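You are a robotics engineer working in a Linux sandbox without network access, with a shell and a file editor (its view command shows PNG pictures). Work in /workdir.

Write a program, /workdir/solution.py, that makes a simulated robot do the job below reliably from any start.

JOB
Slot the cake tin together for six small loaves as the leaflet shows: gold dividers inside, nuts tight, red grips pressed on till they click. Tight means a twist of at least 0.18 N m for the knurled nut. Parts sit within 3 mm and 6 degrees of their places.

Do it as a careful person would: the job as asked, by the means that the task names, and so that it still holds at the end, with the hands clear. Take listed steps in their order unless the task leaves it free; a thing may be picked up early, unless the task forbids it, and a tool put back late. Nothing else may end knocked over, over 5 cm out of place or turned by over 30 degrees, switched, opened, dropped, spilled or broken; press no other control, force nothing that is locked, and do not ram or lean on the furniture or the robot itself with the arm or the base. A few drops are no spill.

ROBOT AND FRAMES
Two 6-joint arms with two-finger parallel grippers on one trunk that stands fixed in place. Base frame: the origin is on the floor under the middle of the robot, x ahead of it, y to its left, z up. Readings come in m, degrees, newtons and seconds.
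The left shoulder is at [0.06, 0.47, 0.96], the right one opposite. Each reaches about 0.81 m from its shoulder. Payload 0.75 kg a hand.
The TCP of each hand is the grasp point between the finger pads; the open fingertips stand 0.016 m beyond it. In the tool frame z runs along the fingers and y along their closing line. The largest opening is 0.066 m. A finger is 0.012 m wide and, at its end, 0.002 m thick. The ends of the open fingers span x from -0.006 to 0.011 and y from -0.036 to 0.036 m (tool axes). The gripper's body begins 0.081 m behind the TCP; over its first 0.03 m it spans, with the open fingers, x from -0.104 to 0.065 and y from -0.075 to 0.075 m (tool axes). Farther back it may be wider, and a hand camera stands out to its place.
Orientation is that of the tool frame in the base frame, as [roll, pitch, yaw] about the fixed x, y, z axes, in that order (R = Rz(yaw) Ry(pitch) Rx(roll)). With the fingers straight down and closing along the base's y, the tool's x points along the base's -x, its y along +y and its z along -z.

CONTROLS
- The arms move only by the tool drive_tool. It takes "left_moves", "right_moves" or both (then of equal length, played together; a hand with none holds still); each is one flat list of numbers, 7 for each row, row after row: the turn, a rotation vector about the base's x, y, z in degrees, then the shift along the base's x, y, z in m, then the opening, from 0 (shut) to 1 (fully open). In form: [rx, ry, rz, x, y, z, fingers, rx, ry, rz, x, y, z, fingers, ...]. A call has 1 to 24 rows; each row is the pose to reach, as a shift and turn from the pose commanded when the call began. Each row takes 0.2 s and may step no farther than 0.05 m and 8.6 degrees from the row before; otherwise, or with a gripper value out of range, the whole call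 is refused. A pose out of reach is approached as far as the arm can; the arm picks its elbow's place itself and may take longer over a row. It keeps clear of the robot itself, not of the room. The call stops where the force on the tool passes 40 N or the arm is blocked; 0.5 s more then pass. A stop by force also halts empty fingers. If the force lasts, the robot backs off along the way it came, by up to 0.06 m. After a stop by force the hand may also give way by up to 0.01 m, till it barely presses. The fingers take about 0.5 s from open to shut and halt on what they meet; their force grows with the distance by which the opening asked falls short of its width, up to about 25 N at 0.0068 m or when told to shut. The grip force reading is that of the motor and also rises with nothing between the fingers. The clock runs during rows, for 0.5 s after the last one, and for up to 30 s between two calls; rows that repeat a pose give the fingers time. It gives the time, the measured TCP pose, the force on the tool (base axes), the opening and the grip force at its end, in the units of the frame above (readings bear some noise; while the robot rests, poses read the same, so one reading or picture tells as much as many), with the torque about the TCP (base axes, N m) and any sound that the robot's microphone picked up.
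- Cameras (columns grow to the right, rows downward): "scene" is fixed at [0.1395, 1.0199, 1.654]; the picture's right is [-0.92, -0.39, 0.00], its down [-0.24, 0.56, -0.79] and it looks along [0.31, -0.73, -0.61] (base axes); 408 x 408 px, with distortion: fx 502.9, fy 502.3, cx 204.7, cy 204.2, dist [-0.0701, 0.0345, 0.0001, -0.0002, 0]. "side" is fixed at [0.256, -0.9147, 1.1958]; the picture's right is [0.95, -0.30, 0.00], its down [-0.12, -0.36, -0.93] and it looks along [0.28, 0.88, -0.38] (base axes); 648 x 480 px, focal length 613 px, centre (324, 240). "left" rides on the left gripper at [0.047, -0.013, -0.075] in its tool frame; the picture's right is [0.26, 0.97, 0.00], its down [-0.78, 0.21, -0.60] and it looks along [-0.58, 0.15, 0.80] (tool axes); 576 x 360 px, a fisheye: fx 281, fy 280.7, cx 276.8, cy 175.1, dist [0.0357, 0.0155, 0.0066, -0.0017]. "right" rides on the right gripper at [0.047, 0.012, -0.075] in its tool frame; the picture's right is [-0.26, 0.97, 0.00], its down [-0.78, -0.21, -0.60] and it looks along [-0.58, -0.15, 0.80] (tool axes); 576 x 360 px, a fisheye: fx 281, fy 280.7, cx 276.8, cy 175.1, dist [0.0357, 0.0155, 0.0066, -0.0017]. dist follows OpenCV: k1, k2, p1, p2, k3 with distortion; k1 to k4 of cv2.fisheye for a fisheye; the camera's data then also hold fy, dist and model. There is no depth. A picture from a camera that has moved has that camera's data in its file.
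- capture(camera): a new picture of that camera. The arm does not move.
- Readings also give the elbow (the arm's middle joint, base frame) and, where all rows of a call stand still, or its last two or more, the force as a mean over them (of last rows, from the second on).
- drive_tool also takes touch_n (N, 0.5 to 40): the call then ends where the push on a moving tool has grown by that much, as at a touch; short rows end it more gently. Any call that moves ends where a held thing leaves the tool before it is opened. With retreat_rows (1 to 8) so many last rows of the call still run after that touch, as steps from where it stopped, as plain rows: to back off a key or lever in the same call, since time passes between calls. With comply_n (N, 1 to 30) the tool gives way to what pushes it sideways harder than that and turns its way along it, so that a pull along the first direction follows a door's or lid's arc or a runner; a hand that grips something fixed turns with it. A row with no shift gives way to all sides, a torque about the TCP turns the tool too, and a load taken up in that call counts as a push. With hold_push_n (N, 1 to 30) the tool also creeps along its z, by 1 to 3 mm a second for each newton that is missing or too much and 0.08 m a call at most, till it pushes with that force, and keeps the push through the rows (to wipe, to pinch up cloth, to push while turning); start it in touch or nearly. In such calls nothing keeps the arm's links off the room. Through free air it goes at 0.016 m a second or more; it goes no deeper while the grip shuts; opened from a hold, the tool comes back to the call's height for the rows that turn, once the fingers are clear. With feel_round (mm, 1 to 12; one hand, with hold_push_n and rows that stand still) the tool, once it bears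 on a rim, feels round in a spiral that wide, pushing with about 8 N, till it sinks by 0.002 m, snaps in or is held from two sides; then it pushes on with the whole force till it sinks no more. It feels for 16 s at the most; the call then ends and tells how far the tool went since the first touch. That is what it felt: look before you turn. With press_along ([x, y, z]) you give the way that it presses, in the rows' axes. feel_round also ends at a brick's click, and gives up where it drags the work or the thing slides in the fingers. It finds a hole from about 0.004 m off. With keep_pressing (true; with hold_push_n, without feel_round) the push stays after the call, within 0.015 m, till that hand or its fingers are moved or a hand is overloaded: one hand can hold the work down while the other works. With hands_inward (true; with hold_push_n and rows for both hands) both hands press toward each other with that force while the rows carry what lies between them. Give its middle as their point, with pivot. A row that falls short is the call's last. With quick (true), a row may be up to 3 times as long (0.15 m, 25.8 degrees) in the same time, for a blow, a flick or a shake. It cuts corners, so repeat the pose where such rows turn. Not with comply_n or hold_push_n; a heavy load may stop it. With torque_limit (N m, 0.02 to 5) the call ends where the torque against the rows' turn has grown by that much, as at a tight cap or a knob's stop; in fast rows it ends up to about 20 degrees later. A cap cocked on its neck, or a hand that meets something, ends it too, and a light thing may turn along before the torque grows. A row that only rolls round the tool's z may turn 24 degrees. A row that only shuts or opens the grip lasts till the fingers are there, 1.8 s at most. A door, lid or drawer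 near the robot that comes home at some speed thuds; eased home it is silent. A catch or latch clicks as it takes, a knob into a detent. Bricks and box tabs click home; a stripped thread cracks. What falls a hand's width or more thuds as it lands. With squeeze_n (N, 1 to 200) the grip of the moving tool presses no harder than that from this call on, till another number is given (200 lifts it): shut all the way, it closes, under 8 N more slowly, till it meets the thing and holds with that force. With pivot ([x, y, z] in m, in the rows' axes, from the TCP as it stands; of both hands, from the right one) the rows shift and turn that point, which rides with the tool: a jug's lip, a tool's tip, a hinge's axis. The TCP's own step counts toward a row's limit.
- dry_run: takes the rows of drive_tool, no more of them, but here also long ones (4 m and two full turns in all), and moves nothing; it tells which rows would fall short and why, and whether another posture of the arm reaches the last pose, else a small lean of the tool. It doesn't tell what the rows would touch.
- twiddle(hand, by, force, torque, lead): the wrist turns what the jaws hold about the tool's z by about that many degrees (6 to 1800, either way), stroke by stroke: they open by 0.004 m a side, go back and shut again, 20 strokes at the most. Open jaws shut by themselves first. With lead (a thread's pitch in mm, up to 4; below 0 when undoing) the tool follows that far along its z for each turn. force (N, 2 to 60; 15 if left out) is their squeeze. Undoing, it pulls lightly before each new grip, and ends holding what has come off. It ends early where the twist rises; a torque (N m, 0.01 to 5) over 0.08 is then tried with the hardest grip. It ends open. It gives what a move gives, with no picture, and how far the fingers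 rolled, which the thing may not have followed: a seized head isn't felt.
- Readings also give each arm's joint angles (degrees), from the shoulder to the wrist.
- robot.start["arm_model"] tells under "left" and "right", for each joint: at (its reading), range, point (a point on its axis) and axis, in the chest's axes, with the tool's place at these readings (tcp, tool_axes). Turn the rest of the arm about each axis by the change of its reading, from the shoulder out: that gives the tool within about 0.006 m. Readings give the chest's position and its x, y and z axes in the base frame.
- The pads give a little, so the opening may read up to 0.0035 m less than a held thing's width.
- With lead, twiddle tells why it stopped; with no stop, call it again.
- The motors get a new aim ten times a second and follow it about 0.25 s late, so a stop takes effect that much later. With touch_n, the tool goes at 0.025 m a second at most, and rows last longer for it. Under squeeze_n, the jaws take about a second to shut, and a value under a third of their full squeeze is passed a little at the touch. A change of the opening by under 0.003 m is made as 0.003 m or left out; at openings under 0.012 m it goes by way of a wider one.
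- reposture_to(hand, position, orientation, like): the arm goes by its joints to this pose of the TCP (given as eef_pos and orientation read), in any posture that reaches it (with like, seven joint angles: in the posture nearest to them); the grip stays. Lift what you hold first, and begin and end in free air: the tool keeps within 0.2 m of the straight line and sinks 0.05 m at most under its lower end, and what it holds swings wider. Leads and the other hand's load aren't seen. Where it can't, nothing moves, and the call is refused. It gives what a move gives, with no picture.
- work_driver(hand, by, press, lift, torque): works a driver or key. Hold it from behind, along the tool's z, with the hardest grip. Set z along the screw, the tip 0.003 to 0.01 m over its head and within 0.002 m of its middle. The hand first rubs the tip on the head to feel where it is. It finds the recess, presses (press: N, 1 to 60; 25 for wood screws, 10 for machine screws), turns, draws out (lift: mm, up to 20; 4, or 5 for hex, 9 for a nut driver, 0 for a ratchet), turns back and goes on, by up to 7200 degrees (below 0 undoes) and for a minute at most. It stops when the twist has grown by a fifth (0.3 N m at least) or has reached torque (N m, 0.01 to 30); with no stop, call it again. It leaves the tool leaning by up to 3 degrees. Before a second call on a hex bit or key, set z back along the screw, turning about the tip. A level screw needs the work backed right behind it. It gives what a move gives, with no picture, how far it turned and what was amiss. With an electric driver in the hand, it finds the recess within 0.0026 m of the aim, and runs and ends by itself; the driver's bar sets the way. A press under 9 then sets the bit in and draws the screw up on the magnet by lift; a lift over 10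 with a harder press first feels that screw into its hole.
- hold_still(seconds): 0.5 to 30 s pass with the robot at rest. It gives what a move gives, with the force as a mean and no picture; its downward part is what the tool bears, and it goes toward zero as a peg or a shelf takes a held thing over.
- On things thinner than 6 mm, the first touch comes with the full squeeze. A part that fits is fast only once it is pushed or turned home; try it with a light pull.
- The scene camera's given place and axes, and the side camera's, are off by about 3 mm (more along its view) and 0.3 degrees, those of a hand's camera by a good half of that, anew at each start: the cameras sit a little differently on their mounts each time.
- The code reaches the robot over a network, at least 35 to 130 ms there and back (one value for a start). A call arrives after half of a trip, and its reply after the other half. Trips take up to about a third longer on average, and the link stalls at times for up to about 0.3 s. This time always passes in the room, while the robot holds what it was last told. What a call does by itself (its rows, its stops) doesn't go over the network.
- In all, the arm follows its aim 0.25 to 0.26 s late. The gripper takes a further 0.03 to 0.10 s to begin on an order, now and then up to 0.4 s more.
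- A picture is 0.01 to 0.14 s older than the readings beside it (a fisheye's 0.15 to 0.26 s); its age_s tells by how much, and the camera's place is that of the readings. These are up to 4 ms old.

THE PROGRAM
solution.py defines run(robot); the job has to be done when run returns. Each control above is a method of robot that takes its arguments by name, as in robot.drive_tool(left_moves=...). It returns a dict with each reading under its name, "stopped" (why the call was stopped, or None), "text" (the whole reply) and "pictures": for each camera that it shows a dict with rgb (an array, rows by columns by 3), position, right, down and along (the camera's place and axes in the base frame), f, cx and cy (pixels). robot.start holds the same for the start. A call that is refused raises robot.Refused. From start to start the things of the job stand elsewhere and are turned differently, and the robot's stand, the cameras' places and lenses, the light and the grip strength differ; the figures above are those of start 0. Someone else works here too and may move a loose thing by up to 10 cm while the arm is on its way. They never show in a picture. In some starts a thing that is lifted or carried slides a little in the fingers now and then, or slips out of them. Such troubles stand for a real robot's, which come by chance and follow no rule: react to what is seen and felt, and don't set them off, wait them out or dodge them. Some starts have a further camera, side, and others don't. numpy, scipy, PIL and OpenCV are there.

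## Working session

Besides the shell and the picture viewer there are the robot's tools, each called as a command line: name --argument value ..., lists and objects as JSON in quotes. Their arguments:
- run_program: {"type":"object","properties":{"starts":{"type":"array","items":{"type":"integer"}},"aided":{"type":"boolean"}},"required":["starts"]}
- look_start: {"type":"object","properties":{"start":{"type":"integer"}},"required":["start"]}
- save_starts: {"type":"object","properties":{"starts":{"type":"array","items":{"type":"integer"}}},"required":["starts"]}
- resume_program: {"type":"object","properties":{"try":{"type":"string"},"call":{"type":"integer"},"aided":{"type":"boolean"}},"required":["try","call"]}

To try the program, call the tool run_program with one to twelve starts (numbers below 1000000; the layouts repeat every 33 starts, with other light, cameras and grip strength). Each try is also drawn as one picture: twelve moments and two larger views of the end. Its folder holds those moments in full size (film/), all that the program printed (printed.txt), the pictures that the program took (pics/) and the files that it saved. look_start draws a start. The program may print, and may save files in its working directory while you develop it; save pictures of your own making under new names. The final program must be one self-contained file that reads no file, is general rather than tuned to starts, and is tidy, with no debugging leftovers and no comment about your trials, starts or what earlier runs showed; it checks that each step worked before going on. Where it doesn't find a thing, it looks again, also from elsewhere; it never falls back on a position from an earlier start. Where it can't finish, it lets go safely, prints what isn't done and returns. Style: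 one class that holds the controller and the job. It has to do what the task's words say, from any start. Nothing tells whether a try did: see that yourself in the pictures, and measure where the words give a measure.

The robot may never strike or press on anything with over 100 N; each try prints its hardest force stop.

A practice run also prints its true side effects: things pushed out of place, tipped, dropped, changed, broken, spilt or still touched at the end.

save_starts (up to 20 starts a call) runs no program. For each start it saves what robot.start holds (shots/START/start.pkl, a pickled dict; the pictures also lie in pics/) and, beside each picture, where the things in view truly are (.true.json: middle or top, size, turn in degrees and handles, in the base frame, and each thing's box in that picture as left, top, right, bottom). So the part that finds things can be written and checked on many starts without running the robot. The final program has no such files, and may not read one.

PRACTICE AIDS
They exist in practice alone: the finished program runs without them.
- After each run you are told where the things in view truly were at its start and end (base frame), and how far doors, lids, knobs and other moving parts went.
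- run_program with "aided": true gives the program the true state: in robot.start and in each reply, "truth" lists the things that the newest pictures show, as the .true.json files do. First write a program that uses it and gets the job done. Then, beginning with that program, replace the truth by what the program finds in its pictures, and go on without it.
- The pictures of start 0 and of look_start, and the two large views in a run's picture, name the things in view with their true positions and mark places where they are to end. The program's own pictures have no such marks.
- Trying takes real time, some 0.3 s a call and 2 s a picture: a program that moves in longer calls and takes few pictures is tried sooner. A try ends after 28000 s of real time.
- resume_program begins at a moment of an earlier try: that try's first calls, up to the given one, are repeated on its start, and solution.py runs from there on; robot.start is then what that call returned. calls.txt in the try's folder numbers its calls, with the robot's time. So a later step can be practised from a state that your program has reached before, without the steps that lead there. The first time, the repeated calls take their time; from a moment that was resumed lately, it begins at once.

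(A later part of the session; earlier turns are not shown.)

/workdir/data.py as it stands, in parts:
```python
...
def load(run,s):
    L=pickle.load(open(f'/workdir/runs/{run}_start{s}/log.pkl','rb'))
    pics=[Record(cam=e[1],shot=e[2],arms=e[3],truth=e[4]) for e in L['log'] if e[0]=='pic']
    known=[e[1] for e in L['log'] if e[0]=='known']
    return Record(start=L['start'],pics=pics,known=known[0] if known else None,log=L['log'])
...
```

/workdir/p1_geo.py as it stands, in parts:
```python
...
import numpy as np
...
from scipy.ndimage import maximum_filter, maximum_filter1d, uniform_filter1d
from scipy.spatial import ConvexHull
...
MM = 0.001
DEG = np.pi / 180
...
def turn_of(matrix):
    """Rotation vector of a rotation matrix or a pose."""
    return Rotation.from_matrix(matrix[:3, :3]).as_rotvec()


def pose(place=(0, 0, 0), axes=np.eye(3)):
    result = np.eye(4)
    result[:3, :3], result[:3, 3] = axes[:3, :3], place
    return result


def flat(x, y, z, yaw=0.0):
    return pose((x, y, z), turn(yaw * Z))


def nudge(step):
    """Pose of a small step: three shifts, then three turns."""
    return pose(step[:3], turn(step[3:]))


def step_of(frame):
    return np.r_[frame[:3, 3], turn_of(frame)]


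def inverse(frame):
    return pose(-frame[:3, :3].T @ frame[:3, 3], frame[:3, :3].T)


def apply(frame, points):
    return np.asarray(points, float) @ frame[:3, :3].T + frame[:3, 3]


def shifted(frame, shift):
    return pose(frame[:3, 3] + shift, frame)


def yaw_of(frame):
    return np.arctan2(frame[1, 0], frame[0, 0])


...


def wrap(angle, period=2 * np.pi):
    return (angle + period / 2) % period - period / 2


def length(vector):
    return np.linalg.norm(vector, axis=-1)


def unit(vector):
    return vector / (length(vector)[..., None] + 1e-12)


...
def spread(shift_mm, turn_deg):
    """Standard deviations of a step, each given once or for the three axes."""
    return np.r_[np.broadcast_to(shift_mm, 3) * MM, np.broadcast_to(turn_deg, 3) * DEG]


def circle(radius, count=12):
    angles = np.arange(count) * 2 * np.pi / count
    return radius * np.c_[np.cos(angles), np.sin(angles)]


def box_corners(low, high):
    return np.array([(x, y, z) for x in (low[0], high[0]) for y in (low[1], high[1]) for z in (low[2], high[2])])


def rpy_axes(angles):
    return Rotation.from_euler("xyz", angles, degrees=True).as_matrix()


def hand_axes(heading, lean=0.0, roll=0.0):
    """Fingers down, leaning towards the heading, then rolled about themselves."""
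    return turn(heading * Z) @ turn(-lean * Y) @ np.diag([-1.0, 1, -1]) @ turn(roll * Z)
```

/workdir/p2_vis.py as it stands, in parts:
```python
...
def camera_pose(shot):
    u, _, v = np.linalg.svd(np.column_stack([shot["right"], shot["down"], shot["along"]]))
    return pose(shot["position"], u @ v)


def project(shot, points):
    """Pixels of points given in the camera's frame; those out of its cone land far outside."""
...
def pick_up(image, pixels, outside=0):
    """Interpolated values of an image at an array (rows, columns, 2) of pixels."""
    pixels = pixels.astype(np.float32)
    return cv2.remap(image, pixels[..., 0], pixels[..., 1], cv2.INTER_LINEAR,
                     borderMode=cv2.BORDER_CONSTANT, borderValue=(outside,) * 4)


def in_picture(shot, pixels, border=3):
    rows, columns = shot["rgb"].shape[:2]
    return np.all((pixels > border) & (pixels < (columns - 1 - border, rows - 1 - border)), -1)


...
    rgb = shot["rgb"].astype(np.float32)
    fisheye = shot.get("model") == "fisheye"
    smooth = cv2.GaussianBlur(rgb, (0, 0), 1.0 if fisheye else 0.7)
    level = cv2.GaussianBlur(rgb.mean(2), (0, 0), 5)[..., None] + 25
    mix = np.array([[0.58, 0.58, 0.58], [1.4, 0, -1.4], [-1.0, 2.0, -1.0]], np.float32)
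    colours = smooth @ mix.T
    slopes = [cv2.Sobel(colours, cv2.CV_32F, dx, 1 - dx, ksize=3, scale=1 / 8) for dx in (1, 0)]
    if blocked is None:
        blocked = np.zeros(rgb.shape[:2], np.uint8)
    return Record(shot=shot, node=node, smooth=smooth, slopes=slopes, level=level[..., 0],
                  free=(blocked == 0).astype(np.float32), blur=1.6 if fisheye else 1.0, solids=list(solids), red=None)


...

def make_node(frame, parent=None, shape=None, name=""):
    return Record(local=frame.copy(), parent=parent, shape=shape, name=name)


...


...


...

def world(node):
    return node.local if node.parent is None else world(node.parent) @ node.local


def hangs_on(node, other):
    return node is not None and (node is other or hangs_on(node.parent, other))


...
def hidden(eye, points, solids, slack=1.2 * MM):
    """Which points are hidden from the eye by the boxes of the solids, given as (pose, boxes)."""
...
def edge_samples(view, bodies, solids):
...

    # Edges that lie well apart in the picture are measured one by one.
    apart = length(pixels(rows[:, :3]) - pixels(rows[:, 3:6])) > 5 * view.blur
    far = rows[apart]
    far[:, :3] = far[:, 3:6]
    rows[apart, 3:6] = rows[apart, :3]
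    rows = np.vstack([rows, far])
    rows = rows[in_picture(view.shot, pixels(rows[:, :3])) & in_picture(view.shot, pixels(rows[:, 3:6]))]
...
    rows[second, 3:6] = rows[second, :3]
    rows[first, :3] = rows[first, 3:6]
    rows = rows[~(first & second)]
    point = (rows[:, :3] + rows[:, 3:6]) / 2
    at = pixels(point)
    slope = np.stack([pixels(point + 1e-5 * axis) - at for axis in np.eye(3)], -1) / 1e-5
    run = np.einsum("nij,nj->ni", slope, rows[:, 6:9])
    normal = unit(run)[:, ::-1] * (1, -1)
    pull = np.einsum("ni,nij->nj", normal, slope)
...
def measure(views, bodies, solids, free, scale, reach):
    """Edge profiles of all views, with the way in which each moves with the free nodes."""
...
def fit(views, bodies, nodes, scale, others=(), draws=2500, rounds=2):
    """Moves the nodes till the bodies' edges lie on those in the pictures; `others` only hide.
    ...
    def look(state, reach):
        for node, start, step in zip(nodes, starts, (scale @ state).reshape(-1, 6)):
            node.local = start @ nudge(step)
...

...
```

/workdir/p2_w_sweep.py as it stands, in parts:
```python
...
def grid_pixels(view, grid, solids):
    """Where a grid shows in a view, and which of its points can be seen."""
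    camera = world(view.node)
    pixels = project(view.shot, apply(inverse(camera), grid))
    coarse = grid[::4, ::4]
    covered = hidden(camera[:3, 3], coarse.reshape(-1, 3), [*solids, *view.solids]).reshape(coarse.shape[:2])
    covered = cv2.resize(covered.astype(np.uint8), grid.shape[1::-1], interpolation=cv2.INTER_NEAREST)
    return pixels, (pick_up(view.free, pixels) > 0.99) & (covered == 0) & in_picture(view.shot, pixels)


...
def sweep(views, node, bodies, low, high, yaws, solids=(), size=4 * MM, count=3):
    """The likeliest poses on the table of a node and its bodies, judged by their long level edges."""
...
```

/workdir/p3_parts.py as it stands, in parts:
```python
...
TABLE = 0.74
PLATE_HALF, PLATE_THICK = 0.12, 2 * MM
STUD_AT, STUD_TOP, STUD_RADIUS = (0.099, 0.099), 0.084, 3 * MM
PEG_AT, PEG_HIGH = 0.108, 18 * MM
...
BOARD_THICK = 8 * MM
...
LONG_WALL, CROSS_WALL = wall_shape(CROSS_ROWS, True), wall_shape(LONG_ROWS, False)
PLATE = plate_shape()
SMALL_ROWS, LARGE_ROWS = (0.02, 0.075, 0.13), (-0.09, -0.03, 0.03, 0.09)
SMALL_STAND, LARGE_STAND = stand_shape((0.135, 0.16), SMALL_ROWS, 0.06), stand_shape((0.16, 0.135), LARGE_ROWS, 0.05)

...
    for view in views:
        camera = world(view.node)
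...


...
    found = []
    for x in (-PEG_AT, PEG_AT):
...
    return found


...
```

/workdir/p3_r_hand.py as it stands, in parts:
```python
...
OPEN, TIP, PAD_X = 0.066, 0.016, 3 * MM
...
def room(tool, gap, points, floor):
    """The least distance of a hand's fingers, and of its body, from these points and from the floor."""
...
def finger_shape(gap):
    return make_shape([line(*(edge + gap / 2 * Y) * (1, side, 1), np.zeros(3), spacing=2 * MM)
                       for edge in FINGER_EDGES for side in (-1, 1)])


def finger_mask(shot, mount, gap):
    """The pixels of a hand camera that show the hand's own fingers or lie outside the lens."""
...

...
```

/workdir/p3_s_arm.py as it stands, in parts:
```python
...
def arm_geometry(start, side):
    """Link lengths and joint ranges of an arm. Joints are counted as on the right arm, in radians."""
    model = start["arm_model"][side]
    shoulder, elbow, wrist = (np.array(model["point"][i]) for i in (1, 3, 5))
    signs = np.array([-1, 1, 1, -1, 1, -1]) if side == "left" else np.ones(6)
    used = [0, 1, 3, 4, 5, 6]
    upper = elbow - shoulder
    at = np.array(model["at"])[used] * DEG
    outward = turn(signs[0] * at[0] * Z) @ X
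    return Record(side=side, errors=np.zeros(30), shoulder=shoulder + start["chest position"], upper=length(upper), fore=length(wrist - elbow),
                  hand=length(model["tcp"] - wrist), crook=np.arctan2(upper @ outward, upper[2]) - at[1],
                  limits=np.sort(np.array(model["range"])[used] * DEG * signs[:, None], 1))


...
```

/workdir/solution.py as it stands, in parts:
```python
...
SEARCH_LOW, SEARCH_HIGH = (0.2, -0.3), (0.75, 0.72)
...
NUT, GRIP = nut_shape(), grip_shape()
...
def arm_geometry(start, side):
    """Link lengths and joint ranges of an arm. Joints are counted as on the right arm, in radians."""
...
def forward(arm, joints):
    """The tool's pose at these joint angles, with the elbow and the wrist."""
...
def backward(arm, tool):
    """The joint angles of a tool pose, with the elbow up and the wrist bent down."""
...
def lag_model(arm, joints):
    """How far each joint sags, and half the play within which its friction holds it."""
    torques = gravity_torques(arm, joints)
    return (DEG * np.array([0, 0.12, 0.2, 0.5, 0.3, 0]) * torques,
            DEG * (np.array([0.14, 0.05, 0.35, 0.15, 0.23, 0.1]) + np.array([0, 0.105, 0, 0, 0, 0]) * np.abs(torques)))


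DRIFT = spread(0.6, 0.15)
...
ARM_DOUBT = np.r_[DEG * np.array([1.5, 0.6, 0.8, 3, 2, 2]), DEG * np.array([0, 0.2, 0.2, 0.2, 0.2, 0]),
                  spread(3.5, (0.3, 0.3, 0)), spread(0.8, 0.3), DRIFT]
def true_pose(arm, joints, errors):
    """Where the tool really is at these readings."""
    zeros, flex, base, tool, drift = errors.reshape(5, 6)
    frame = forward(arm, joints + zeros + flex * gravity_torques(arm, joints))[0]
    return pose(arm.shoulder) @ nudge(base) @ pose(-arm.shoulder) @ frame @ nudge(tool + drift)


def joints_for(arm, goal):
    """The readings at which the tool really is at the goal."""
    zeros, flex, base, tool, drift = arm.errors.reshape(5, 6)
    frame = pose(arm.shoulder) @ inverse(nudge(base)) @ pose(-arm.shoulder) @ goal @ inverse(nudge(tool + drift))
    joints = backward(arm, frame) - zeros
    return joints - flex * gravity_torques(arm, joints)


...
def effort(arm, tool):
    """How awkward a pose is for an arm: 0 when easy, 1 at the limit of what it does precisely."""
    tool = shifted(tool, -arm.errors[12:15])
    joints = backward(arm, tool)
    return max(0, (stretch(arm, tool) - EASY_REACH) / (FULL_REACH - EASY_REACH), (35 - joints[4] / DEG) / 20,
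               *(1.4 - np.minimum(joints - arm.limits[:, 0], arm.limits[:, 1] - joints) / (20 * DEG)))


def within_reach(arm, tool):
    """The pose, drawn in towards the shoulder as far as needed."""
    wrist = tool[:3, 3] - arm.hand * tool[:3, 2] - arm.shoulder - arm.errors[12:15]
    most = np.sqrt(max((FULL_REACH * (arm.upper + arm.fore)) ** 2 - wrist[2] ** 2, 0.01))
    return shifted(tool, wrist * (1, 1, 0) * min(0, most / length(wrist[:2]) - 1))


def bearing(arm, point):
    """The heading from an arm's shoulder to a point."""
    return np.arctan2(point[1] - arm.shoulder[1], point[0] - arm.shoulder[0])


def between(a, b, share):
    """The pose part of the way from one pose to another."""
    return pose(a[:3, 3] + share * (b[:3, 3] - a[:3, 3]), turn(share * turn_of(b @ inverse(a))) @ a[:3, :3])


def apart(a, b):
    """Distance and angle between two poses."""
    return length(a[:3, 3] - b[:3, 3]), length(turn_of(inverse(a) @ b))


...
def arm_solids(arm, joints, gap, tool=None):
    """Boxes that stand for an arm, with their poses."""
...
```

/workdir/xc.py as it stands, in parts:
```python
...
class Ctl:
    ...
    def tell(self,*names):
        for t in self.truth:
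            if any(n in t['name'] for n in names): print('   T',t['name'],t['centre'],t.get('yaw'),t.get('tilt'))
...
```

```bash
cd /workdir && python - <<'E'
s=open('p2_vis.py').read()
s=s.replace('''def make_view(shot, node, blocked=None):
    """A picture made ready for fitting. `node` is its camera, `blocked` masks what hides the scene."""''','''def make_view(shot, node, blocked=None, solids=()):
    """A picture made ready for fitting. `node` is its camera; the mask `blocked` and the solids hide the scene."""''')
s=s.replace("blur=1.6 if fisheye else 1.0, red=None)","blur=1.6 if fisheye else 1.0, solids=list(solids), red=None)")
s=s.replace('''    first, second = hidden(camera[:3, 3], rows[:, :3], solids), hidden(camera[:3, 3], rows[:, 3:6], solids)
''','''    first, second = hidden(camera[:3, 3], np.vstack([rows[:, :3], rows[:, 3:6]]), solids + view.solids).reshape(2, -1)
''')
s=s.replace('''def make_node(frame, parent=None, shape=None, name=""):
    return Record(local=frame.copy(), parent=parent, shape=shape, name=name)''','''def make_node(frame, parent=None, shape=None, name=""):
    return Record(local=frame.copy(), parent=parent, shape=shape, name=name)


def hang(node, parent):
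    """Gives a node another parent, leaving it where it is."""
    frame, node.parent = world(node), parent
    node.local = frame if parent is None else inverse(world(parent)) @ frame


def without(nodes, *unwanted):
    return [node for node in nodes if not any(node is other for other in unwanted)]


def solids_of(bodies):
    return [(world(body), body.shape.boxes) for body in bodies]''')
s=s.replace('''        solids = [(world(body), body.shape.boxes) for body in list(bodies) + list(others)]
        return measure(views, bodies, solids, nodes, scale, reach)''','''        return measure(views, bodies, solids_of([*bodies, *others]), nodes, scale, reach)''')
open('p2_vis.py','w').write(s)
s=open('p2_w_sweep.py').read()
s=s.replace("coarse.reshape(-1, 3), solids)","coarse.reshape(-1, 3), [*solids, *view.solids])")
open('p2_w_sweep.py','w').write(s)
s=open('p1_geo.py').read()
s=s.replace("from scipy.ndimage","from scipy.linalg import block_diag\nfrom scipy.ndimage")
s=s.replace('''def wrap(angle''','''def facing(frame, heading):
    """The frame or its half turn about z, whichever has its x nearer to the heading."""
    return frame if np.cos(yaw_of(frame) - heading) > 0 else frame @ flat(0, 0, 0, np.pi)


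def wrap(angle''')
open('p1_geo.py','w').write(s)
s=open('p3_parts.py').read()
s+='''

def seen_colours(views, points, solids):
    """The logarithms of the colours that each view shows at some points; not a number where it can't see them."""
    colours = []
    for view in views:
        camera = world(view.node)
        pixels = project(view.shot, apply(inverse(camera), points))
        seen = (in_picture(view.shot, pixels) & (pick_up(view.free, pixels[None])[0] > 0.99)
                & ~hidden(camera[:3, 3], points, solids + view.solids))
        colours.append(np.where(seen[:, None], np.log(pick_up(view.smooth, pixels[None])[0] + 10), np.nan))
    return np.array(colours)


def peg_darkness(views, frame, solids):
    """How much darker than the plate beside them the two middle pairs of pegs look, if the plate lies so."""
    found = []
    for x in (-PEG_AT, PEG_AT):
        pegs = [(x, y * MM, z * MM) for y in (-3.5, 3.5) for z in (4, 8, 12)]
        beside = [(x - np.sign(x) * 4 * MM, y * MM, PLATE_THICK) for y in (-45, -35, -25, 25, 35, 45)]
        for light in seen_colours(views, apply(frame, pegs + beside), solids).mean(2):
            if not np.isnan(light).any():
                found.append(np.median(light[6:]) - np.sort(light[:6])[:2].mean())
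    return found


def goldness(views, walls, solids):
    """For each wall, how much yellower than the others it looks."""
    face = [(x * MM, 0, z * MM) for x in (-102, -75, -45, -15, 15, 45, 75, 102) for z in (45, 53, 61)]
    points = np.vstack([apply(world(wall), face) for wall in walls])
    total = np.zeros(len(walls))
    for view, colours in zip(views, seen_colours(views, points, solids)):
        yellow = np.ma.masked_invalid(colours[:, 0] - colours[:, 2]).reshape(len(walls), -1)
        sight = unit(world(view.node)[:3, 3] - points).reshape(len(walls), -1, 3).mean(1)
        plain = (yellow.count(1) > 5) & (np.abs(sight @ world(walls[0])[:3, 1]) > 0.15)
        if plain.sum() > 1:
            yellow = np.ma.median(yellow[plain], 1)
            total[plain] += yellow - yellow.mean()
    return total
'''
open('p3_parts.py','w').write(s)
E
cat > p4_a_core.py <<'E'


# ----------------------------------------------------------------- the job

CLEAR_HEIGHT, CARRY_HEIGHT = 0.89, 0.935
PAD = np.array([PAD_X, 0, 11 * MM])


def planar(shift_mm, turn_deg):
    return spread((shift_mm, shift_mm, 0), (0, 0, turn_deg))


class TinFitter:
    """Keeps track of the arms and the parts by sight, and puts the tin together."""

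    def __init__(self, robot):
        self.robot = robot
        self.nodes, self.doubt = [], np.zeros((0, 0))
        self.left, self.right = self.arms = [self.make_arm(side) for side in ("left", "right")]
        self.cameras = [self.enrol(make_node(camera_pose(shot), name=name), spread((3, 3, 5), 0.3))
                        for name, shot in robot.start["pictures"].items() if name not in ("left", "right")]
        self.plate = self.enrol(make_node(np.eye(4), None, PLATE, "floor plate"), planar(0, 0))
        self.small = self.make_stand("small stand", SMALL_STAND, LONG_WALL, SMALL_ROWS)
        self.large = self.make_stand("large stand", LARGE_STAND, CROSS_WALL, LARGE_ROWS)
        self.bodies, self.loose = [], []
        self.corners = [Record(place=np.array([i * STUD_AT[0], j * STUD_AT[1], 0]), nut=None, tight=False)
                        for i, j in ((1, 1), (-1, 1), (-1, -1), (1, -1))]

    def make_arm(self, side):
        start = self.robot.start
        arm = arm_geometry(start, side)
        arm.read = pose(start[side + "_eef_pos"], rpy_axes(start[side + "_orientation"]))
        arm.joints, arm.gap = backward(arm, arm.read), start[side + "_finger_gap"]
        arm.aim, arm.slack = arm.joints - lag_model(arm, arm.joints)[0], np.zeros(6)
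        arm.opening, arm.held = OPEN, None
        arm.hand = self.enrol(make_node(arm.read), ARM_DOUBT)
        arm.pad = self.enrol(make_node(pose(PAD), arm.hand), spread(0, 0))
        shot = start["pictures"][side]
        arm.given = inverse(arm.read) @ camera_pose(shot)
        arm.mount = find_mount(shot, arm.gap, arm.given)
        return arm

    def make_stand(self, name, shape, wall_shape, rows):
        stand = self.enrol(make_node(np.eye(4), None, shape, name), planar(0, 0))
        stand.walls = [self.enrol(make_node(flat(0, y, BOARD_THICK), stand, wall_shape, "wall"),
                                  spread((1, 0.3, 0.2), (0.5, 0, 0.1))) for y in rows]
        return stand

    def other(self, arm):
        return self.right if arm is self.left else self.left

    # ---- what is believed, and how surely

    def enrol(self, node, deviations):
        """Gives a node its rows in the joint covariance of all that is estimated."""
        node.rows, node.link = len(self.doubt) + np.arange(len(deviations)), np.eye(6)
        self.doubt = block_diag(self.doubt, np.diag(deviations ** 2))
        self.nodes.append(node)
        return node

    def loosen(self, node, deviations, anew=False):
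        if anew:
            self.doubt[node.rows] = self.doubt[:, node.rows] = 0
        self.doubt[node.rows, node.rows] += deviations ** 2

    def weigh(self, views, bodies, draws=2500):
        """Fits the belief to some views, without changing it yet."""
        involved = bodies + [view.node for view in views]
        nodes = [node for node in self.nodes if any(hangs_on(other, node) for other in involved)]
        links = np.zeros((len(nodes), 6, len(self.doubt)))
        for link, node in zip(links, nodes):
            link[:, node.rows] = node.link
        links = np.vstack(links)
        sizes, ways = np.linalg.eigh(links @ self.doubt @ links.T)
        sizes, ways = np.sqrt(sizes[sizes > 1e-10]), ways[:, sizes > 1e-10]
        before = [node.local for node in nodes]
        result = fit(views, bodies, nodes, ways * sizes, without(self.bodies + self.loose, *bodies), draws)
        for node, local in zip(nodes, before):
            node.local = local
        result.gain, result.bodies, result.views = self.doubt @ links.T @ (ways / sizes), bodies, views
        return result

    def believe(self, result):
        change = result.gain @ result.state
        self.doubt -= result.gain @ (np.eye(len(result.state)) - np.linalg.inv(result.information)) @ result.gain.T
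        for node in without(self.nodes, self.left.hand, self.right.hand):
            node.local = node.local @ nudge(change[node.rows])
        for arm in self.arms:
            arm.errors = arm.errors + change[arm.hand.rows]
            arm.hand.local = true_pose(arm, arm.joints, arm.errors)

    @staticmethod
    def evidence(result, node):
        """How many edge points of a node's bodies a fit could see, and which share of them it found."""
        own = np.array([hangs_on(body, node) for body in result.bodies], bool)
        count = result.count[own].sum()
        return count, result.count[own] @ result.share[own] / (count + 1e-6)

    def place_hand(self, arm, read):
        """Takes a new reading. What the last look told beyond the arm's fixed errors fades on the way."""
        distance, angle = apart(read, arm.read)
        kept, rows = np.exp(-distance / 0.15 - angle / 0.7), arm.hand.rows[-6:]
        self.doubt[rows] *= kept
        self.doubt[:, rows] *= kept
        self.doubt[rows, rows] += (1 - kept ** 2) * DRIFT ** 2
        arm.errors[-6:] *= kept
        arm.read, arm.joints = read, backward(arm, read)
        arm.hand.local = true_pose(arm, arm.joints, arm.errors)

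    def obstacles(self, *unwanted):
        """Points on all that is known to stand on the table."""
        bodies = without(self.bodies + self.loose, *unwanted, *(arm.held for arm in self.arms))
        return np.vstack([apply(world(body), body.shape.points) for body in bodies] + [np.zeros((0, 3))])

    # ---- looking

    def arm_boxes(self, *arms):
        return [solid for arm in arms for solid in arm_solids(arm, arm.joints, arm.gap, arm.hand.local)]

    def hand_view(self, arm):
        shot = self.robot.capture(camera=arm.side)["pictures"][arm.side]
        self.place_hand(arm, camera_pose(shot) @ inverse(arm.given))
        back = inverse(arm.hand.local)
        arm.hand.link = np.column_stack([step_of(back @ true_pose(arm, arm.joints, arm.errors + change)) / 1e-5
                                         for change in 1e-5 * np.eye(len(arm.errors))])
        return make_view(shot, make_node(arm.mount, arm.hand), finger_mask(shot, arm.mount, arm.gap),
                         self.arm_boxes(self.other(arm)))

    def views(self, *arms, fixed=False):
        """New pictures from these hands, and from the fixed cameras if asked."""
        time.sleep(0.25)
        views = [self.hand_view(arm) for arm in arms]
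        for camera in self.cameras if fixed else []:
            shot = self.robot.capture(camera=camera.name)["pictures"][camera.name]
            views.append(make_view(shot, camera, None, self.arm_boxes(*self.arms)))
        return views

    def look(self, *arms):
        """Takes pictures and corrects the belief by all that shows where it is expected."""
        views = self.views(*arms)
        for node in (self.plate, self.small, self.large):
            self.loosen(node, planar(0.4, 0.1))
        first = result = self.weigh(views, self.bodies)
        kept = [body for body, count, share in zip(self.bodies, result.count, result.share) if count < 8 or share > 0.25]
        if kept and len(kept) < len(self.bodies):
            result = self.weigh(views, kept)
        if kept and result.total > 0.4 and result.count.sum() > 15:
            self.believe(result)
        return first

    # ---- moving

    def note(self, reply):
        for arm in self.arms:
            self.place_hand(arm, pose(reply[arm.side + "_eef_pos"], rpy_axes(reply[arm.side + "_orientation"])))
            arm.gap = reply[arm.side + "_finger_gap"]
        return reply

    def send(self, aims, contact=False, **options):
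        """Sends rows that take the arms' commanded joints through the aims, given for each side."""
        arms = [arm for arm in self.arms if arm.side in aims]
        for arm in arms:
            start, rows = forward(arm, arm.aim)[0], []
            for aim in aims[arm.side]:
                tool = forward(arm, aim)[0]
                rows += [*turn_of(tool @ inverse(start)) / DEG, *(tool[:3, 3] - start[:3, 3]), arm.opening / OPEN]
                arm.slack = np.clip(arm.slack + (aim - arm.aim) / lag_model(arm, aim)[1], -1, 1)
                arm.aim = aim
            options[arm.side + "_moves"] = [float(value) for value in rows]
        reply = self.note(self.robot.drive_tool(**options))
        for arm in arms:
            sag, play = lag_model(arm, arm.joints)
            miss = arm.joints - sag + arm.slack * play - arm.aim
            if reply["stopped"]:
                arm.aim = arm.aim + miss
            elif not contact:
                arm.aim = arm.aim + miss * np.where(np.abs(miss) > 0.5 * DEG, 0.85, 0.6)
        return reply

    def drive(self, paths, contact=False, **options):
        """Takes arms along paths of joint readings, leading them by their sag and play."""
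        arms = [arm for arm in self.arms if arm.side in paths]
        count = max(len(path) for path in paths.values())
        aims, rows = {}, {arm.side: [] for arm in arms}
        for arm in arms:
            path, slack, aims[arm.side] = np.array([arm.joints, *paths[arm.side]]), arm.slack, [arm.aim]
            path = np.array([np.interp(np.linspace(0, len(path) - 1, count + 1), np.arange(len(path)), joint)
                             for joint in path.T]).T
            for last, joints in zip(path, path[1:]):
                sag, play = lag_model(arm, joints)
                slack = np.clip(slack + (joints - last) / (0.15 * DEG), -1, 1)
                aims[arm.side].append(joints - sag + slack * play)
        for k in range(count):
            steps = [apart(*(forward(arm, aim)[0] for aim in aims[arm.side][k:k + 2])) for arm in arms]
            parts = int(np.max(np.divide(steps, (0.046, 8 * DEG)))) + 1
            for side, path in aims.items():
                rows[side] += list(np.linspace(path[k], path[k + 1], parts + 1)[1:])
        for first in range(0, len(rows[arms[0].side]), 24):
            reply = self.send({side: path[first:first + 24] for side, path in rows.items()}, contact, **options)
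            if reply["stopped"]:
                if not contact or "left the tool" in reply["stopped"]:
                    raise RuntimeError(f"a move was stopped: {reply['stopped']}")
                break
        return reply

    @staticmethod
    def route(arm, poses, step=0.038):
        """Joint readings along straight lines through the poses."""
        path = []
        for start, goal in zip([arm.hand.local, *poses], poses):
            count = int(np.max(np.divide(apart(start, goal), (step, step * 180 * DEG)))) + 1
            path += [joints_for(arm, between(start, goal, (k + 1) / count)) for k in range(count)]
        return path

    @staticmethod
    def air_route(arm, goal, height=CLEAR_HEIGHT):
        """Joint readings of a way that rises to a clear height, swings over by the joints and comes down."""
        start, goal = arm.hand.local, within_reach(arm, goal)
        distance, angle = apart(start, pose((*goal[:2, 3], start[2, 3]), goal))
        if distance < 0.015 and angle < 10 * DEG:
            return TinFitter.route(arm, [goal])
        up, over = (within_reach(arm, shifted(end, max(0, height - end[2, 3]) * Z)) for end in (start, goal))
        first, last = joints_for(arm, up), joints_for(arm, over)
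        count = int(max(distance / 0.03, np.abs(last - first).max() / (6 * DEG))) + 1
        poses = []
        for share in np.linspace(0, 1, count + 1)[1:]:
            tool = true_pose(arm, first + share * (last - first), arm.errors)
            poses.append(within_reach(arm, shifted(tool, (up[2, 3] + share * (over - up)[2, 3] - tool[2, 3]) * Z)))
        return TinFitter.route(arm, [up] * (up[2, 3] > start[2, 3]) + poses + [goal] * (over[2, 3] > goal[2, 3]), 0.042)

    def fly(self, arm, goal, height=CLEAR_HEIGHT):
        self.drive({arm.side: self.air_route(arm, goal, height)})

    def go(self, goals, tolerance=None, step=0.038):
        """Moves hands straight to their goals, given as (arm, pose), and corrects them till within the tolerance."""
        for _ in range(6 if tolerance else 1):
            self.drive({arm.side: self.route(arm, [goal], step) for arm, goal in goals})
            goals = [(arm, goal) for arm, goal in goals if tolerance and
                     np.any(np.array(apart(arm.hand.local, goal)) > (tolerance, 7 * tolerance))]
            if not goals:
                break

    def rise(self, height, *arms, step=0.038):
        self.go([(arm, within_reach(arm, shifted(arm.hand.local, height * Z))) for arm in arms], step=step)

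    def lower(self, arm, goal, stage=12 * MM):
        """Lowers a hand in short stages, so that what it meets gets a light push only. Returns the height left."""
        while True:
            above = arm.hand.local[2, 3] - goal[2, 3]
            drop = min(stage, above + 1.5 * MM)
            self.drive({arm.side: self.route(arm, [shifted(goal, (above - drop) * Z)], 5 * MM)}, contact=True)
            left = arm.hand.local[2, 3] - goal[2, 3]
            if left < MM or above - left < 0.3 * drop:
                return left

    def fingers(self, opening, *arms, squeeze=200):
        for arm in arms:
            arm.opening = opening
        return self.send({arm.side: [arm.aim] * 2 for arm in arms}, True, squeeze_n=squeeze)

    def park_pose(self, arm):
        return pose(arm.shoulder + (0.24, 0, 0.08), hand_axes(0))

    def park(self, *arms):
        paths = {arm.side: self.air_route(arm, self.park_pose(arm), 0.95) for arm in arms
                 if apart(arm.hand.local, self.park_pose(arm))[0] > 0.03}
        if paths:
            self.drive(paths)

    def viewpoint(self, arm, target, distance, heading=None, steep=70, avoid=()):
        """An easy pose from which a hand's camera sees the target, near the wished heading and steepness."""
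        heading = bearing(arm, target) if heading is None else heading
        choices = []
        for swing, down, farther in product(range(-45, 46, 15), range(30, 76, 10), (1, 1.25, 1.5)):
            axes = hand_axes(heading + swing * DEG, (70 - down) * DEG)
            eye = target - distance * farther * hand_axes(heading + swing * DEG, (90 - down) * DEG)[:, 2]
            tool = pose(eye - axes @ arm.mount[:3, 3], axes)
            if tool[2, 3] > CLEAR_HEIGHT:
                choices.append((max(effort(arm, tool), 0.6) ** 2 + abs(swing) / 60 + abs(down - steep) / 40 + farther, tool))
        points = np.vstack([self.obstacles(), *avoid])
        for _, tool in sorted(choices, key=lambda choice: choice[0]):
            if min(room(tool, OPEN, points, TABLE)) > 0.03:
                return within_reach(arm, tool)
        raise RuntimeError("no place to look from")
E
python - <<'E'
s=open('/workdir/p3_r_hand.py').read()
i=s.index('def find_mount')
s=s[:i]+'''def find_mount(shot, gap, given):
    """The camera's true place on the hand, from a picture of its own open fingers."""
    node = make_node(given)
    fingers = make_node(np.eye(4), shape=finger_shape(gap))
    result = fit([make_view(shot, node)], [fingers], [node], spread((1.6, 1.6, 3), 0.15), draws=1000)
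    return node.local if result.total > 0.3 else given
'''
open('/workdir/p3_r_hand.py','w').write(s)
E
cat > p4_b_survey.py <<'E'

    # ---- finding things

    def locate(self, node, views, low, high, yaws):
        """Searches a part of the table for the plate or a stand, with the walls that it carries."""
        group = [node] + [wall for wall in self.small.walls + self.large.walls if hangs_on(wall, node)]
        known = [body for body in self.bodies if not hangs_on(body, node)]
        fixed = [view for view in views if view.node.parent is None]
        guesses = []
        for some in [fixed] * bool(fixed) + [[view] for view in views if view.node.parent is not None]:
            for frame, merit in sweep(some, node, group, low, high, yaws, solids_of(known), count=2):
                taken = any(apart(frame, body.local)[0] < 0.18 for body in known if body.parent is None)
                if merit > 3 and not taken and all(apart(frame, other)[0] > 8 * MM for other in guesses):
                    guesses.append(frame)
        before, best = node.local, None
        self.loosen(node, planar(12, 3), anew=True)
        for node.local in guesses:
            result = self.weigh(views, group + known, 6000)
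            count, share = self.evidence(result, node)
            result.frame, result.worth = node.local, result.merit - 0.3 * result.count.sum()
            if count > 30 and share > 0.42 and (best is None or result.worth > best.worth):
                best = result
        node.local = before if best is None else best.frame
        if best is not None:
            self.bodies = known + group + [body for body in without(self.bodies, *known, *group)]
            self.believe(best)
        return best is not None

    def survey(self):
        """Finds the stands and the plate, which way the pegs run and which walls are gold."""
        regions = [(self.small, (0.35, 0.05), (0.72, 0.52), np.arange(-114, -65, 3) * DEG),
                   (self.large, (0.35, -0.55), (0.72, -0.1), np.arange(-24, 25, 3) * DEG),
                   (self.plate, (0.3, -0.25), (0.72, 0.25), np.arange(-45, 45, 3) * DEG)]
        kept = []
        for left, right, lean in (((0.34, 0.3), (0.37, -0.1), -6), ((0.33, 0.1), (0.37, -0.36), -3),
                                  ((0.3, 0.45), (0.3, -0.02), -14), ((0.42, 0.3), (0.42, -0.25), 0)):
            self.drive({arm.side: self.air_route(arm, pose((*place, 1.04), hand_axes(0, lean * DEG)), 1.0)
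                        for arm, place in zip(self.arms, (left, right))})
            views = self.views(*self.arms, fixed=True)
            if self.bodies:
                result = self.weigh(views, self.bodies, 6000)
                if result.total > 0.4:
                    self.believe(result)
            for _ in range(2):
                regions = [region for region in regions if not self.locate(region[0], views, *region[1:])]
            kept += [(view, view.node.parent and next(arm for arm in self.arms if arm.hand is view.node.parent))
                     for view in views]
            for view, arm in kept[-len(views):]:
                view.joints = arm and arm.joints
            for view, arm in kept:
                if arm:
                    view.node = make_node(true_pose(arm, view.joints, arm.errors) @ arm.mount)
            if not regions and len(kept) > len(views) and self.tell_pegs([view for view, arm in kept if arm]):
                break
        else:
            raise RuntimeError("can't make out the " + (regions[0][0].name if regions else "pegs"))
        for stand, golden in ((self.small, 1), (self.large, 2)):
            order = np.argsort(-goldness([view for view, _ in kept], stand.walls, solids_of(self.bodies)))
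            for rank, index in enumerate(order):
                stand.walls[index].gold = rank < golden
            stand.home = stand.local
        self.front = apply(self.small.local, box_corners(*self.small.shape.boxes[0]))[:, 0].min()

    def tell_pegs(self, views):
        """Turns the plate's frame so that its x runs along the pegs' rows. False if the pictures don't tell."""
        solids = solids_of(without(self.bodies, self.plate))
        frames = [self.plate.local @ flat(0, 0, 0, angle) for angle in (0, 90 * DEG)]
        found = [peg_darkness(views, frame, solids) for frame in frames]
        dark = [np.mean(values) if values else 0.08 for values in found]
        if not any(found) or abs(dark[0] - dark[1]) < 0.12:
            return False
        self.plate.local = frames[np.argmax(dark)]
        self.loosen(self.plate, planar(1.5, 0.4), anew=True)
        return True

    def confirm(self, node, *arms):
        """Looks at the plate or a stand, and searches for it if it isn't where it was. True if it was there."""
        result = self.look(*arms)
        count, share = self.evidence(result, node)
        if count > 15 and share > 0.4:
            return True
        place, yaw = node.local[:3, 3], yaw_of(node.local)
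        for attempt in range(3):
            if attempt:
                self.fly(arms[0], self.viewpoint(arms[0], place, 0.3, bearing(arms[0], place) + (attempt - 1) * 0.5),
                         CARRY_HEIGHT)
            if self.locate(node, self.views(*arms, fixed=True), place - 0.13, place + 0.13,
                           yaw + np.arange(-42, 43, 3) * DEG):
                return False
        raise RuntimeError(f"can't find the {node.name}")

    def board_edge(self, place):
        """How far a place lies outside the small stand's board, and the heading of the nearest edge."""
        beyond = np.abs(apply(inverse(self.small.local), place)[:2]) - self.small.shape.boxes[0, 1, :2]
        outside = length(beyond) if beyond.min() > 0 else beyond.max()
        return outside, yaw_of(self.small.local) + 90 * DEG * (beyond[0] > beyond[1])

    def supports(self, place):
        """The heights of the surfaces on which a small thing at this place can lie flat."""
        outside = self.board_edge(place)[0]
        return [TABLE + BOARD_THICK] * int(outside < 2 * MM) + [TABLE] * int(outside > 8 * MM)

    def note_loose(self, view, low=SEARCH_LOW, high=SEARCH_HIGH):
        """Brings the list of loose nuts and grips up to date with a view."""
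        others = [body for body in self.bodies if body.parent is not None]
        solids = solids_of(others) + [(self.plate.local, np.array([[(-0.11, -0.11, 0), (0.11, 0.11, 0.1)]]))] * any(
            body.parent is self.plate for body in others)
        eye, found = world(view.node)[:3, 3], []
        for name, shape, spot, fit_part, least in (("nut", NUT, spot_nuts, fit_nut, 0.5),
                                                   ("grip", GRIP, spot_grips, fit_grip, 0.3)):
            for guess in spot(view, solids, low, high):
                result = fit_part([view], guess, self.supports, others)
                part = make_node(result.frame, None, shape, name)
                part.flat, part.range = result.flat, length(result.frame[:3, 3] - eye)
                if result.merit > least and all(apart(part.local, other.local)[0] > 0.015 for other in found):
                    found.append(part)
        for old in self.loose:
            place = world(old)[:3, 3]
            around = place + np.c_[circle(0.02, 6), np.zeros(6)]
            in_sight = (not np.isnan(seen_colours([view], around, solids)).any() and length(place - eye) < 0.3
                        and np.all((low < around[:, :2]) & (around[:, :2] < high)))
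            same = [part for part in found if part.name == old.name and length(part.local[:3, 3] - place) < 0.02]
            if same and same[0].range > 1.5 * old.range and apart(same[0].local, world(old))[0] < 6 * MM:
                found = without(found, same[0])
            elif same or in_sight:
                self.loose = without(self.loose, old)
        for part in found:
            if self.board_edge(part.local[:3, 3])[0] < 0:
                hang(part, self.small)
        self.loose += found
        return found

    def parts(self, name):
        return [part for part in self.loose if part.name == name]

    def search_loose(self, wanted):
        """Looks over the table around the small stand till `wanted` is satisfied with what lies there."""
        arm = self.left
        arm.opening = OPEN
        for x, y in ((0.11, -0.1), (-0.08, -0.1), (-0.2, -0.05), (0.05, 0.04), (-0.1, 0.05), (0.2, -0.15), (0, -0.2),
                     (-0.3, -0.15), (-0.3, 0.03), (0.15, 0.02)):
            self.fly(arm, self.viewpoint(arm, apply(self.small.local, (x, y, 0)), 0.26), CARRY_HEIGHT)
            self.note_loose(self.look(arm).views[0])
            if wanted():
                return True
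        return False
E
cat > devwrap.py <<'E'


# ---- dev only
import pickle, glob, os
np.set_printoptions(precision=1, suppress=True, linewidth=200)
class Proxy:
    def __init__(self, robot): self.r=robot; self.start=robot.start; self.n=0; self.truth=robot.start.get('truth') or []; self.clock=robot.start.get('clock',0); self.last=None; self.log=[]
    def __getattr__(self, name):
        def call(**k):
            r=getattr(self.r,name)(**k); self.n+=1; self.last=name
            if r.get('truth') and name=='capture': self.truth=r['truth']
            self.clock=r.get('clock',self.clock)
            if name!='capture': self.reply=r
            if r.get('stopped'): print('   [stop] %.0fs'%self.clock, r['stopped'][:100])
            if 'sound' in r.get('text','').lower() or 'hear' in r.get('text','').lower(): print('   [sound] %.0fs'%self.clock,{k:v for k,v in r.items() if 'sound' in k or 'hear' in k})
            return r
        return call
TRUE={'floor plate':('tin floor plate',),'small stand':('small wall stand',),'large stand':('large wall stand',),'wall':('side wall','end wall','middle divider','cross divider'),'nut':('knurled nut',),'grip':('tin grip',)}
class Dev(TinFitter):
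    def err(self,node):
        F=world(node); c=apply(F,(0,0,{'wall':0.035,'floor plate':0.042,'small stand':0.014,'large stand':0.014}.get(node.name,0)))
        T=[t for t in self.robot.truth if t['name'] in TRUE[node.name]]
        if not T: return '?'
        t=min(T,key=lambda t:length(t['centre']-c)); per=np.pi/2 if node.name=='floor plate' else np.pi
        return '%s y%.1f t%d'%((c-t['centre'])/MM,wrap(yaw_of(F)-t['yaw']*DEG,per)/DEG,t['tilt'])
    def look(self,*arms):
        r=TinFitter.look(self,*arms)
        if VERBOSE: print('   look %d %s %.2f n%d strain %.1f'%(self.robot.n,''.join(a.side[0] for a in arms),r.total,r.count.sum(),r.strain),' '.join('%d'%(100*s) if c>8 else '-' for s,c in zip(r.share,r.count)))
        if KEEP: self.robot.log.append(dict(n=self.robot.n,views=[(v.shot,world(v.node),v.free>0.5,v.solids) for v in r.views],bodies=[(world(b),b.name,b.shape) for b in self.bodies],truth=self.robot.truth))
        return r
    def checkpoint(self,index):
        if self.robot.last!='drive_tool': self.fingers(self.left.opening,self.left)
        state={k:v for k,v in self.__dict__.items() if k!='robot'}
        pickle.dump((index,state,self.robot.n),open('ck_%.2f.pkl'%self.robot.clock,'wb'))
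        print('== checkpoint %d call %d t=%.0f'%(index,self.robot.n,self.robot.clock))
def run(robot):
    proxy=Proxy(robot); index=0
    if 'arm_model' in robot.start: job=Dev(proxy)
    else:
        f=max(glob.glob('/workdir/runs/*/ck_%.2f.pkl'%robot.start['clock']),key=os.path.getmtime)
        index,state,proxy.n=pickle.load(open(f,'rb')); job=Dev.__new__(Dev); job.__dict__.update(state); job.robot=proxy; print('resumed',f,index)
    try: script(job,index)
    finally:
        if KEEP: pickle.dump(proxy.log,open('log.pkl','wb'))
        print('end calls',proxy.n,'t',proxy.clock)
E
cat > s1.py <<'E'
VERBOSE=True; KEEP=False
def script(j,index):
    j.survey()
    print('t',j.robot.clock,'gold',[int(w.gold) for w in j.small.walls+j.large.walls],'plate yaw %.0f'%(yaw_of(j.plate.local)/DEG))
    j.robot.capture(camera='scene')
    for n in (j.plate,j.small.walls[1],j.large.walls[0]): print(n.name,j.err(n))
    ok=j.search_loose(lambda: len(j.parts('nut'))>=4 and len(j.parts('grip'))>=2)
    j.robot.capture(camera='scene')
    for p in j.loose: print(p.name,'F' if p.flat else 'T',j.err(p))
    j.checkpoint(1)
E
cat > mk.sh <<'E'
#!/bin/bash
# mk.sh script.py -> dev solution ; mk.sh -> final solution
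cd /workdir
if [ -n "$1" ]; then cat p[1-4]_*.py devwrap.py $1 > solution.py; else cat p[1-5]_*.py > solution.py; fi
python -m pyflakes solution.py 2>/dev/null | head; python -c "import ast;ast.parse(open('/workdir/solution.py').read())"; wc -l solution.py
E
chmod +x mk.sh; ./mk.sh s1.py
```

```text
1497 solution.py
```

run_program --starts '[0,7,13]' --aided true

```text
start 0: the program crashed; ended at 0 s after 0 calls; force stops 0; side effects: none; picture: runs/012_start0/film.png
truly, at the start (base frame, m): tin floor plate middle [0.54, -0.076, 0.782], turned -91.0 degrees; side wall middle [0.565, 0.23, 0.783], turned -90.0 degrees; side wall middle [0.675, 0.23, 0.783], turned -90.0 degrees; middle divider middle [0.62, 0.23, 0.783], turned -90.0 degrees; end wall middle [0.532, -0.271, 0.783], turned -1.0 degrees; end wall middle [0.529, -0.391, 0.783], turned -1.0 degrees; cross divider middle [0.531, -0.331, 0.783], turned -1.0 degrees; cross divider middle [0.528, -0.451, 0.783], turned -1.0 degrees; knurled nut middle [0.488, 0.23, 0.755], turned 71.0 degrees; knurled nut middle [0.477, 0.395, 0.747], turned 113.0 degrees; knurled nut middle [0.425, 0.197, 0.755], turned -90.0 degrees; knurled nut middle [0.438, 0.09, 0.754], turned -119.0 degrees; tin grip middle [0.372, 0.348, 0.752], turned -99.0 degrees; tin grip middle [0.493, 0.175, 0.759], turned -90.0 degrees; small wall stand middle [0.545, 0.23, 0.754], turned -90.0 degrees
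truly, at the end (base frame, m): tin floor plate middle [0.54, -0.076, 0.782], turned -91.0 degrees; side wall middle [0.565, 0.23, 0.783], turned -90.0 degrees; side wall middle [0.675, 0.23, 0.783], turned -90.0 degrees; middle divider middle [0.62, 0.23, 0.783], turned -90.0 degrees; end wall middle [0.532, -0.271, 0.783], turned -1.0 degrees; end wall middle [0.529, -0.391, 0.783], turned -1.0 degrees; cross divider middle [0.531, -0.331, 0.783], turned -1.0 degrees; cross divider middle [0.528, -0.451, 0.783], turned -1.0 degrees; knurled nut middle [0.488, 0.23, 0.755], turned 71.0 degrees; knurled nut middle [0.477, 0.395, 0.747], turned 113.0 degrees; knurled nut middle [0.425, 0.197, 0.755], turned -90.0 degrees; knurled nut middle [0.438, 0.09, 0.754], turned -119.0 degrees; tin grip middle [0.372, 0.348, 0.752], turned -99.0 degrees; tin grip middle [0.493, 0.175, 0.759], turned -90.0 degrees; small wall stand middle [0.545, 0.23, 0.754], turned -90.0 degrees
end calls 0 t 0.0
Traceback (most recent call last):
  File "solution.py", line 1484, in run
    try: script(job,index)
         ~~~~~~^^^^^^^^^^^
  File "solution.py", line 1490, in script
    j.survey()
    ~~~~~~~~^^
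  File "solution.py", line 1333, in survey
    self.drive({arm.side: self.air_route(arm, pose((*place, 1.04), hand_axes(0, lean * DEG)), 1.0)
                          ~~~~~~~~~~~~~~^^^^^^^^^^^^^^^^^^^^^^^^^^^^^^^^^^^^^^^^^^^^^^^^^^^^^^^^^^
  File "solution.py", line 1230, in air_route
    start, goal = arm.hand.local, within_reach(arm, goal)
                                  ~~~~~~~~~~~~^^^^^^^^^^^
  File "solution.py", line 977, in within_reach
    wrist = tool[:3, 3] - arm.hand * tool[:3, 2] - arm.shoulder - arm.errors[12:15]
                          ~~~~~~~~~^~~~~~~~~~~~~
TypeError: unsupported operand type(s) for *: 'types.SimpleNamespace' and 'float'

start 7: the program crashed; ended at 0 s after 0 calls; force stops 0; side effects: none; picture: runs/012_start7/film.png
truly, at the start (base frame, m): tin floor plate middle [0.441, -0.068, 0.782], turned 7.0 degrees; side wall middle [0.515, 0.23, 0.783], turned -90.0 degrees; side wall middle [0.625, 0.23, 0.783], turned -90.0 degrees; middle divider middle [0.57, 0.23, 0.783], turned -90.0 degrees; end wall middle [0.487, -0.283, 0.783], turned -4.0 degrees; end wall middle [0.478, -0.402, 0.783], turned -4.0 degrees; cross divider middle [0.482, -0.343, 0.783], turned -4.0 degrees; cross divider middle [0.474, -0.462, 0.783], turned -4.0 degrees; knurled nut middle [0.326, 0.314, 0.752], turned 159.0 degrees; knurled nut middle [0.501, 0.403, 0.747], turned 85.0 degrees; knurled nut middle [0.392, 0.189, 0.755], turned -95.0 degrees; knurled nut middle [0.456, 0.126, 0.755], turned 3.0 degrees; tin grip middle [0.345, 0.377, 0.752], turned 2.0 degrees; tin grip middle [0.429, 0.184, 0.756], turned -90.0 degrees; small wall stand middle [0.495, 0.23, 0.754], turned -90.0 degrees
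truly, at the end (base frame, m): tin floor plate middle [0.441, -0.068, 0.782], turned 7.0 degrees; side wall middle [0.515, 0.23, 0.783], turned -90.0 degrees; side wall middle [0.625, 0.23, 0.783], turned -90.0 degrees; middle divider middle [0.57, 0.23, 0.783], turned -90.0 degrees; end wall middle [0.487, -0.283, 0.783], turned -4.0 degrees; end wall middle [0.478, -0.402, 0.783], turned -4.0 degrees; cross divider middle [0.482, -0.343, 0.783], turned -4.0 degrees; cross divider middle [0.474, -0.462, 0.783], turned -4.0 degrees; knurled nut middle [0.326, 0.314, 0.752], turned 159.0 degrees; knurled nut middle [0.501, 0.403, 0.747], turned 85.0 degrees; knurled nut middle [0.392, 0.189, 0.755], turned -95.0 degrees; knurled nut middle [0.456, 0.126, 0.755], turned 3.0 degrees; tin grip middle [0.345, 0.377, 0.752], turned 2.0 degrees; tin grip middle [0.429, 0.184, 0.756], turned -90.0 degrees; small wall stand middle [0.495, 0.23, 0.754], turned -90.0 degrees
end calls 0 t 0.0
Traceback (most recent call last):
  File "solution.py", line 1484, in run
    try: script(job,index)
         ~~~~~~^^^^^^^^^^^
  File "solution.py", line 1490, in script
    j.survey()
    ~~~~~~~~^^
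  File "solution.py", line 1333, in survey
    self.drive({arm.side: self.air_route(arm, pose((*place, 1.04), hand_axes(0, lean * DEG)), 1.0)
                          ~~~~~~~~~~~~~~^^^^^^^^^^^^^^^^^^^^^^^^^^^^^^^^^^^^^^^^^^^^^^^^^^^^^^^^^^
  File "solution.py", line 1230, in air_route
    start, goal = arm.hand.local, within_reach(arm, goal)
                                  ~~~~~~~~~~~~^^^^^^^^^^^
  File "solution.py", line 977, in within_reach
    wrist = tool[:3, 3] - arm.hand * tool[:3, 2] - arm.shoulder - arm.errors[12:15]
                          ~~~~~~~~~^~~~~~~~~~~~~
TypeError: unsupported operand type(s) for *: 'types.SimpleNamespace' and 'float'

start 13: the program crashed; ended at 0 s after 0 calls; force stops 0; side effects: none; picture: runs/012_start13/film.png
truly, at the start (base frame, m): tin floor plate middle [0.584, -0.109, 0.782], turned -92.0 degrees; side wall middle [0.615, 0.18, 0.783], turned -90.0 degrees; side wall middle [0.725, 0.18, 0.783], turned -90.0 degrees; middle divider middle [0.67, 0.18, 0.783], turned -90.0 degrees; end wall middle [0.593, -0.327, 0.783], turned -4.0 degrees; end wall middle [0.585, -0.446, 0.783], turned -4.0 degrees; cross divider middle [0.589, -0.386, 0.783], turned -4.0 degrees; cross divider middle [0.581, -0.506, 0.783], turned -4.0 degrees; knurled nut middle [0.451, 0.283, 0.755], turned -177.0 degrees; knurled nut middle [0.553, 0.247, 0.755], turned -115.0 degrees; knurled nut middle [0.45, 0.111, 0.755], turned -3.0 degrees; knurled nut middle [0.507, 0.052, 0.755], turned -119.0 degrees; tin grip middle [0.48, 0.345, 0.748], turned 62.0 degrees; tin grip middle [0.543, 0.125, 0.759], turned -90.0 degrees; large wall stand middle [0.587, -0.416, 0.754], turned -94.0 degrees; small wall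 stand middle [0.595, 0.18, 0.754], turned -90.0 degrees
truly, at the end (base frame, m): tin floor plate middle [0.584, -0.109, 0.782], turned -92.0 degrees; side wall middle [0.615, 0.18, 0.783], turned -90.0 degrees; side wall middle [0.725, 0.18, 0.783], turned -90.0 degrees; middle divider middle [0.67, 0.18, 0.783], turned -90.0 degrees; end wall middle [0.593, -0.327, 0.783], turned -4.0 degrees; end wall middle [0.585, -0.446, 0.783], turned -4.0 degrees; cross divider middle [0.589, -0.386, 0.783], turned -4.0 degrees; cross divider middle [0.581, -0.506, 0.783], turned -4.0 degrees; knurled nut middle [0.451, 0.283, 0.755], turned -177.0 degrees; knurled nut middle [0.553, 0.247, 0.755], turned -115.0 degrees; knurled nut middle [0.45, 0.111, 0.755], turned -3.0 degrees; knurled nut middle [0.507, 0.052, 0.755], turned -119.0 degrees; tin grip middle [0.48, 0.345, 0.748], turned 62.0 degrees; tin grip middle [0.543, 0.125, 0.759], turned -90.0 degrees; large wall stand middle [0.587, -0.416, 0.754], turned -94.0 degrees; small wall stand middle [0.595, 0.18, 0.754], turned -90.0 degrees
end calls 0 t 0.0
Traceback (most recent call last):
  File "solution.py", line 1484, in run
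    try: script(job,index)
         ~~~~~~^^^^^^^^^^^
  File "solution.py", line 1490, in script
    j.survey()
    ~~~~~~~~^^
  File "solution.py", line 1333, in survey
    self.drive({arm.side: self.air_route(arm, pose((*place, 1.04), hand_axes(0, lean * DEG)), 1.0)
                          ~~~~~~~~~~~~~~^^^^^^^^^^^^^^^^^^^^^^^^^^^^^^^^^^^^^^^^^^^^^^^^^^^^^^^^^^
  File "solution.py", line 1230, in air_route
    start, goal = arm.hand.local, within_reach(arm, goal)
                                  ~~~~~~~~~~~~^^^^^^^^^^^
  File "solution.py", line 977, in within_reach
    wrist = tool[:3, 3] - arm.hand * tool[:3, 2] - arm.shoulder - arm.errors[12:15]
                          ~~~~~~~~~^~~~~~~~~~~~~
TypeError: unsupported operand type(s) for *: 'types.SimpleNamespace' and 'float'
```

```bash
cd /workdir && sed -i 's/arm\.hand \* /arm.span * /g; s/hand=length(model/span=length(model/' p3_s_arm.py && grep -n "span" p3_s_arm.py && ./mk.sh s1.py
```

```text
14:                  span=length(model["tcp"] - wrist), crook=np.arctan2(upper @ outward, upper[2]) - at[1],
25:    return pose(wrist + arm.span * axes @ Z, axes), elbow, wrist
30:    return length(tool[:3, 3] - arm.span * tool[:3, 2] - arm.shoulder) / (arm.upper + arm.fore)
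35:    wrist = tool[:3, 3] - arm.span * tool[:3, 2] - arm.shoulder
109:    wrist = tool[:3, 3] - arm.span * tool[:3, 2] - arm.shoulder - arm.errors[12:15]
1497 solution.py
```

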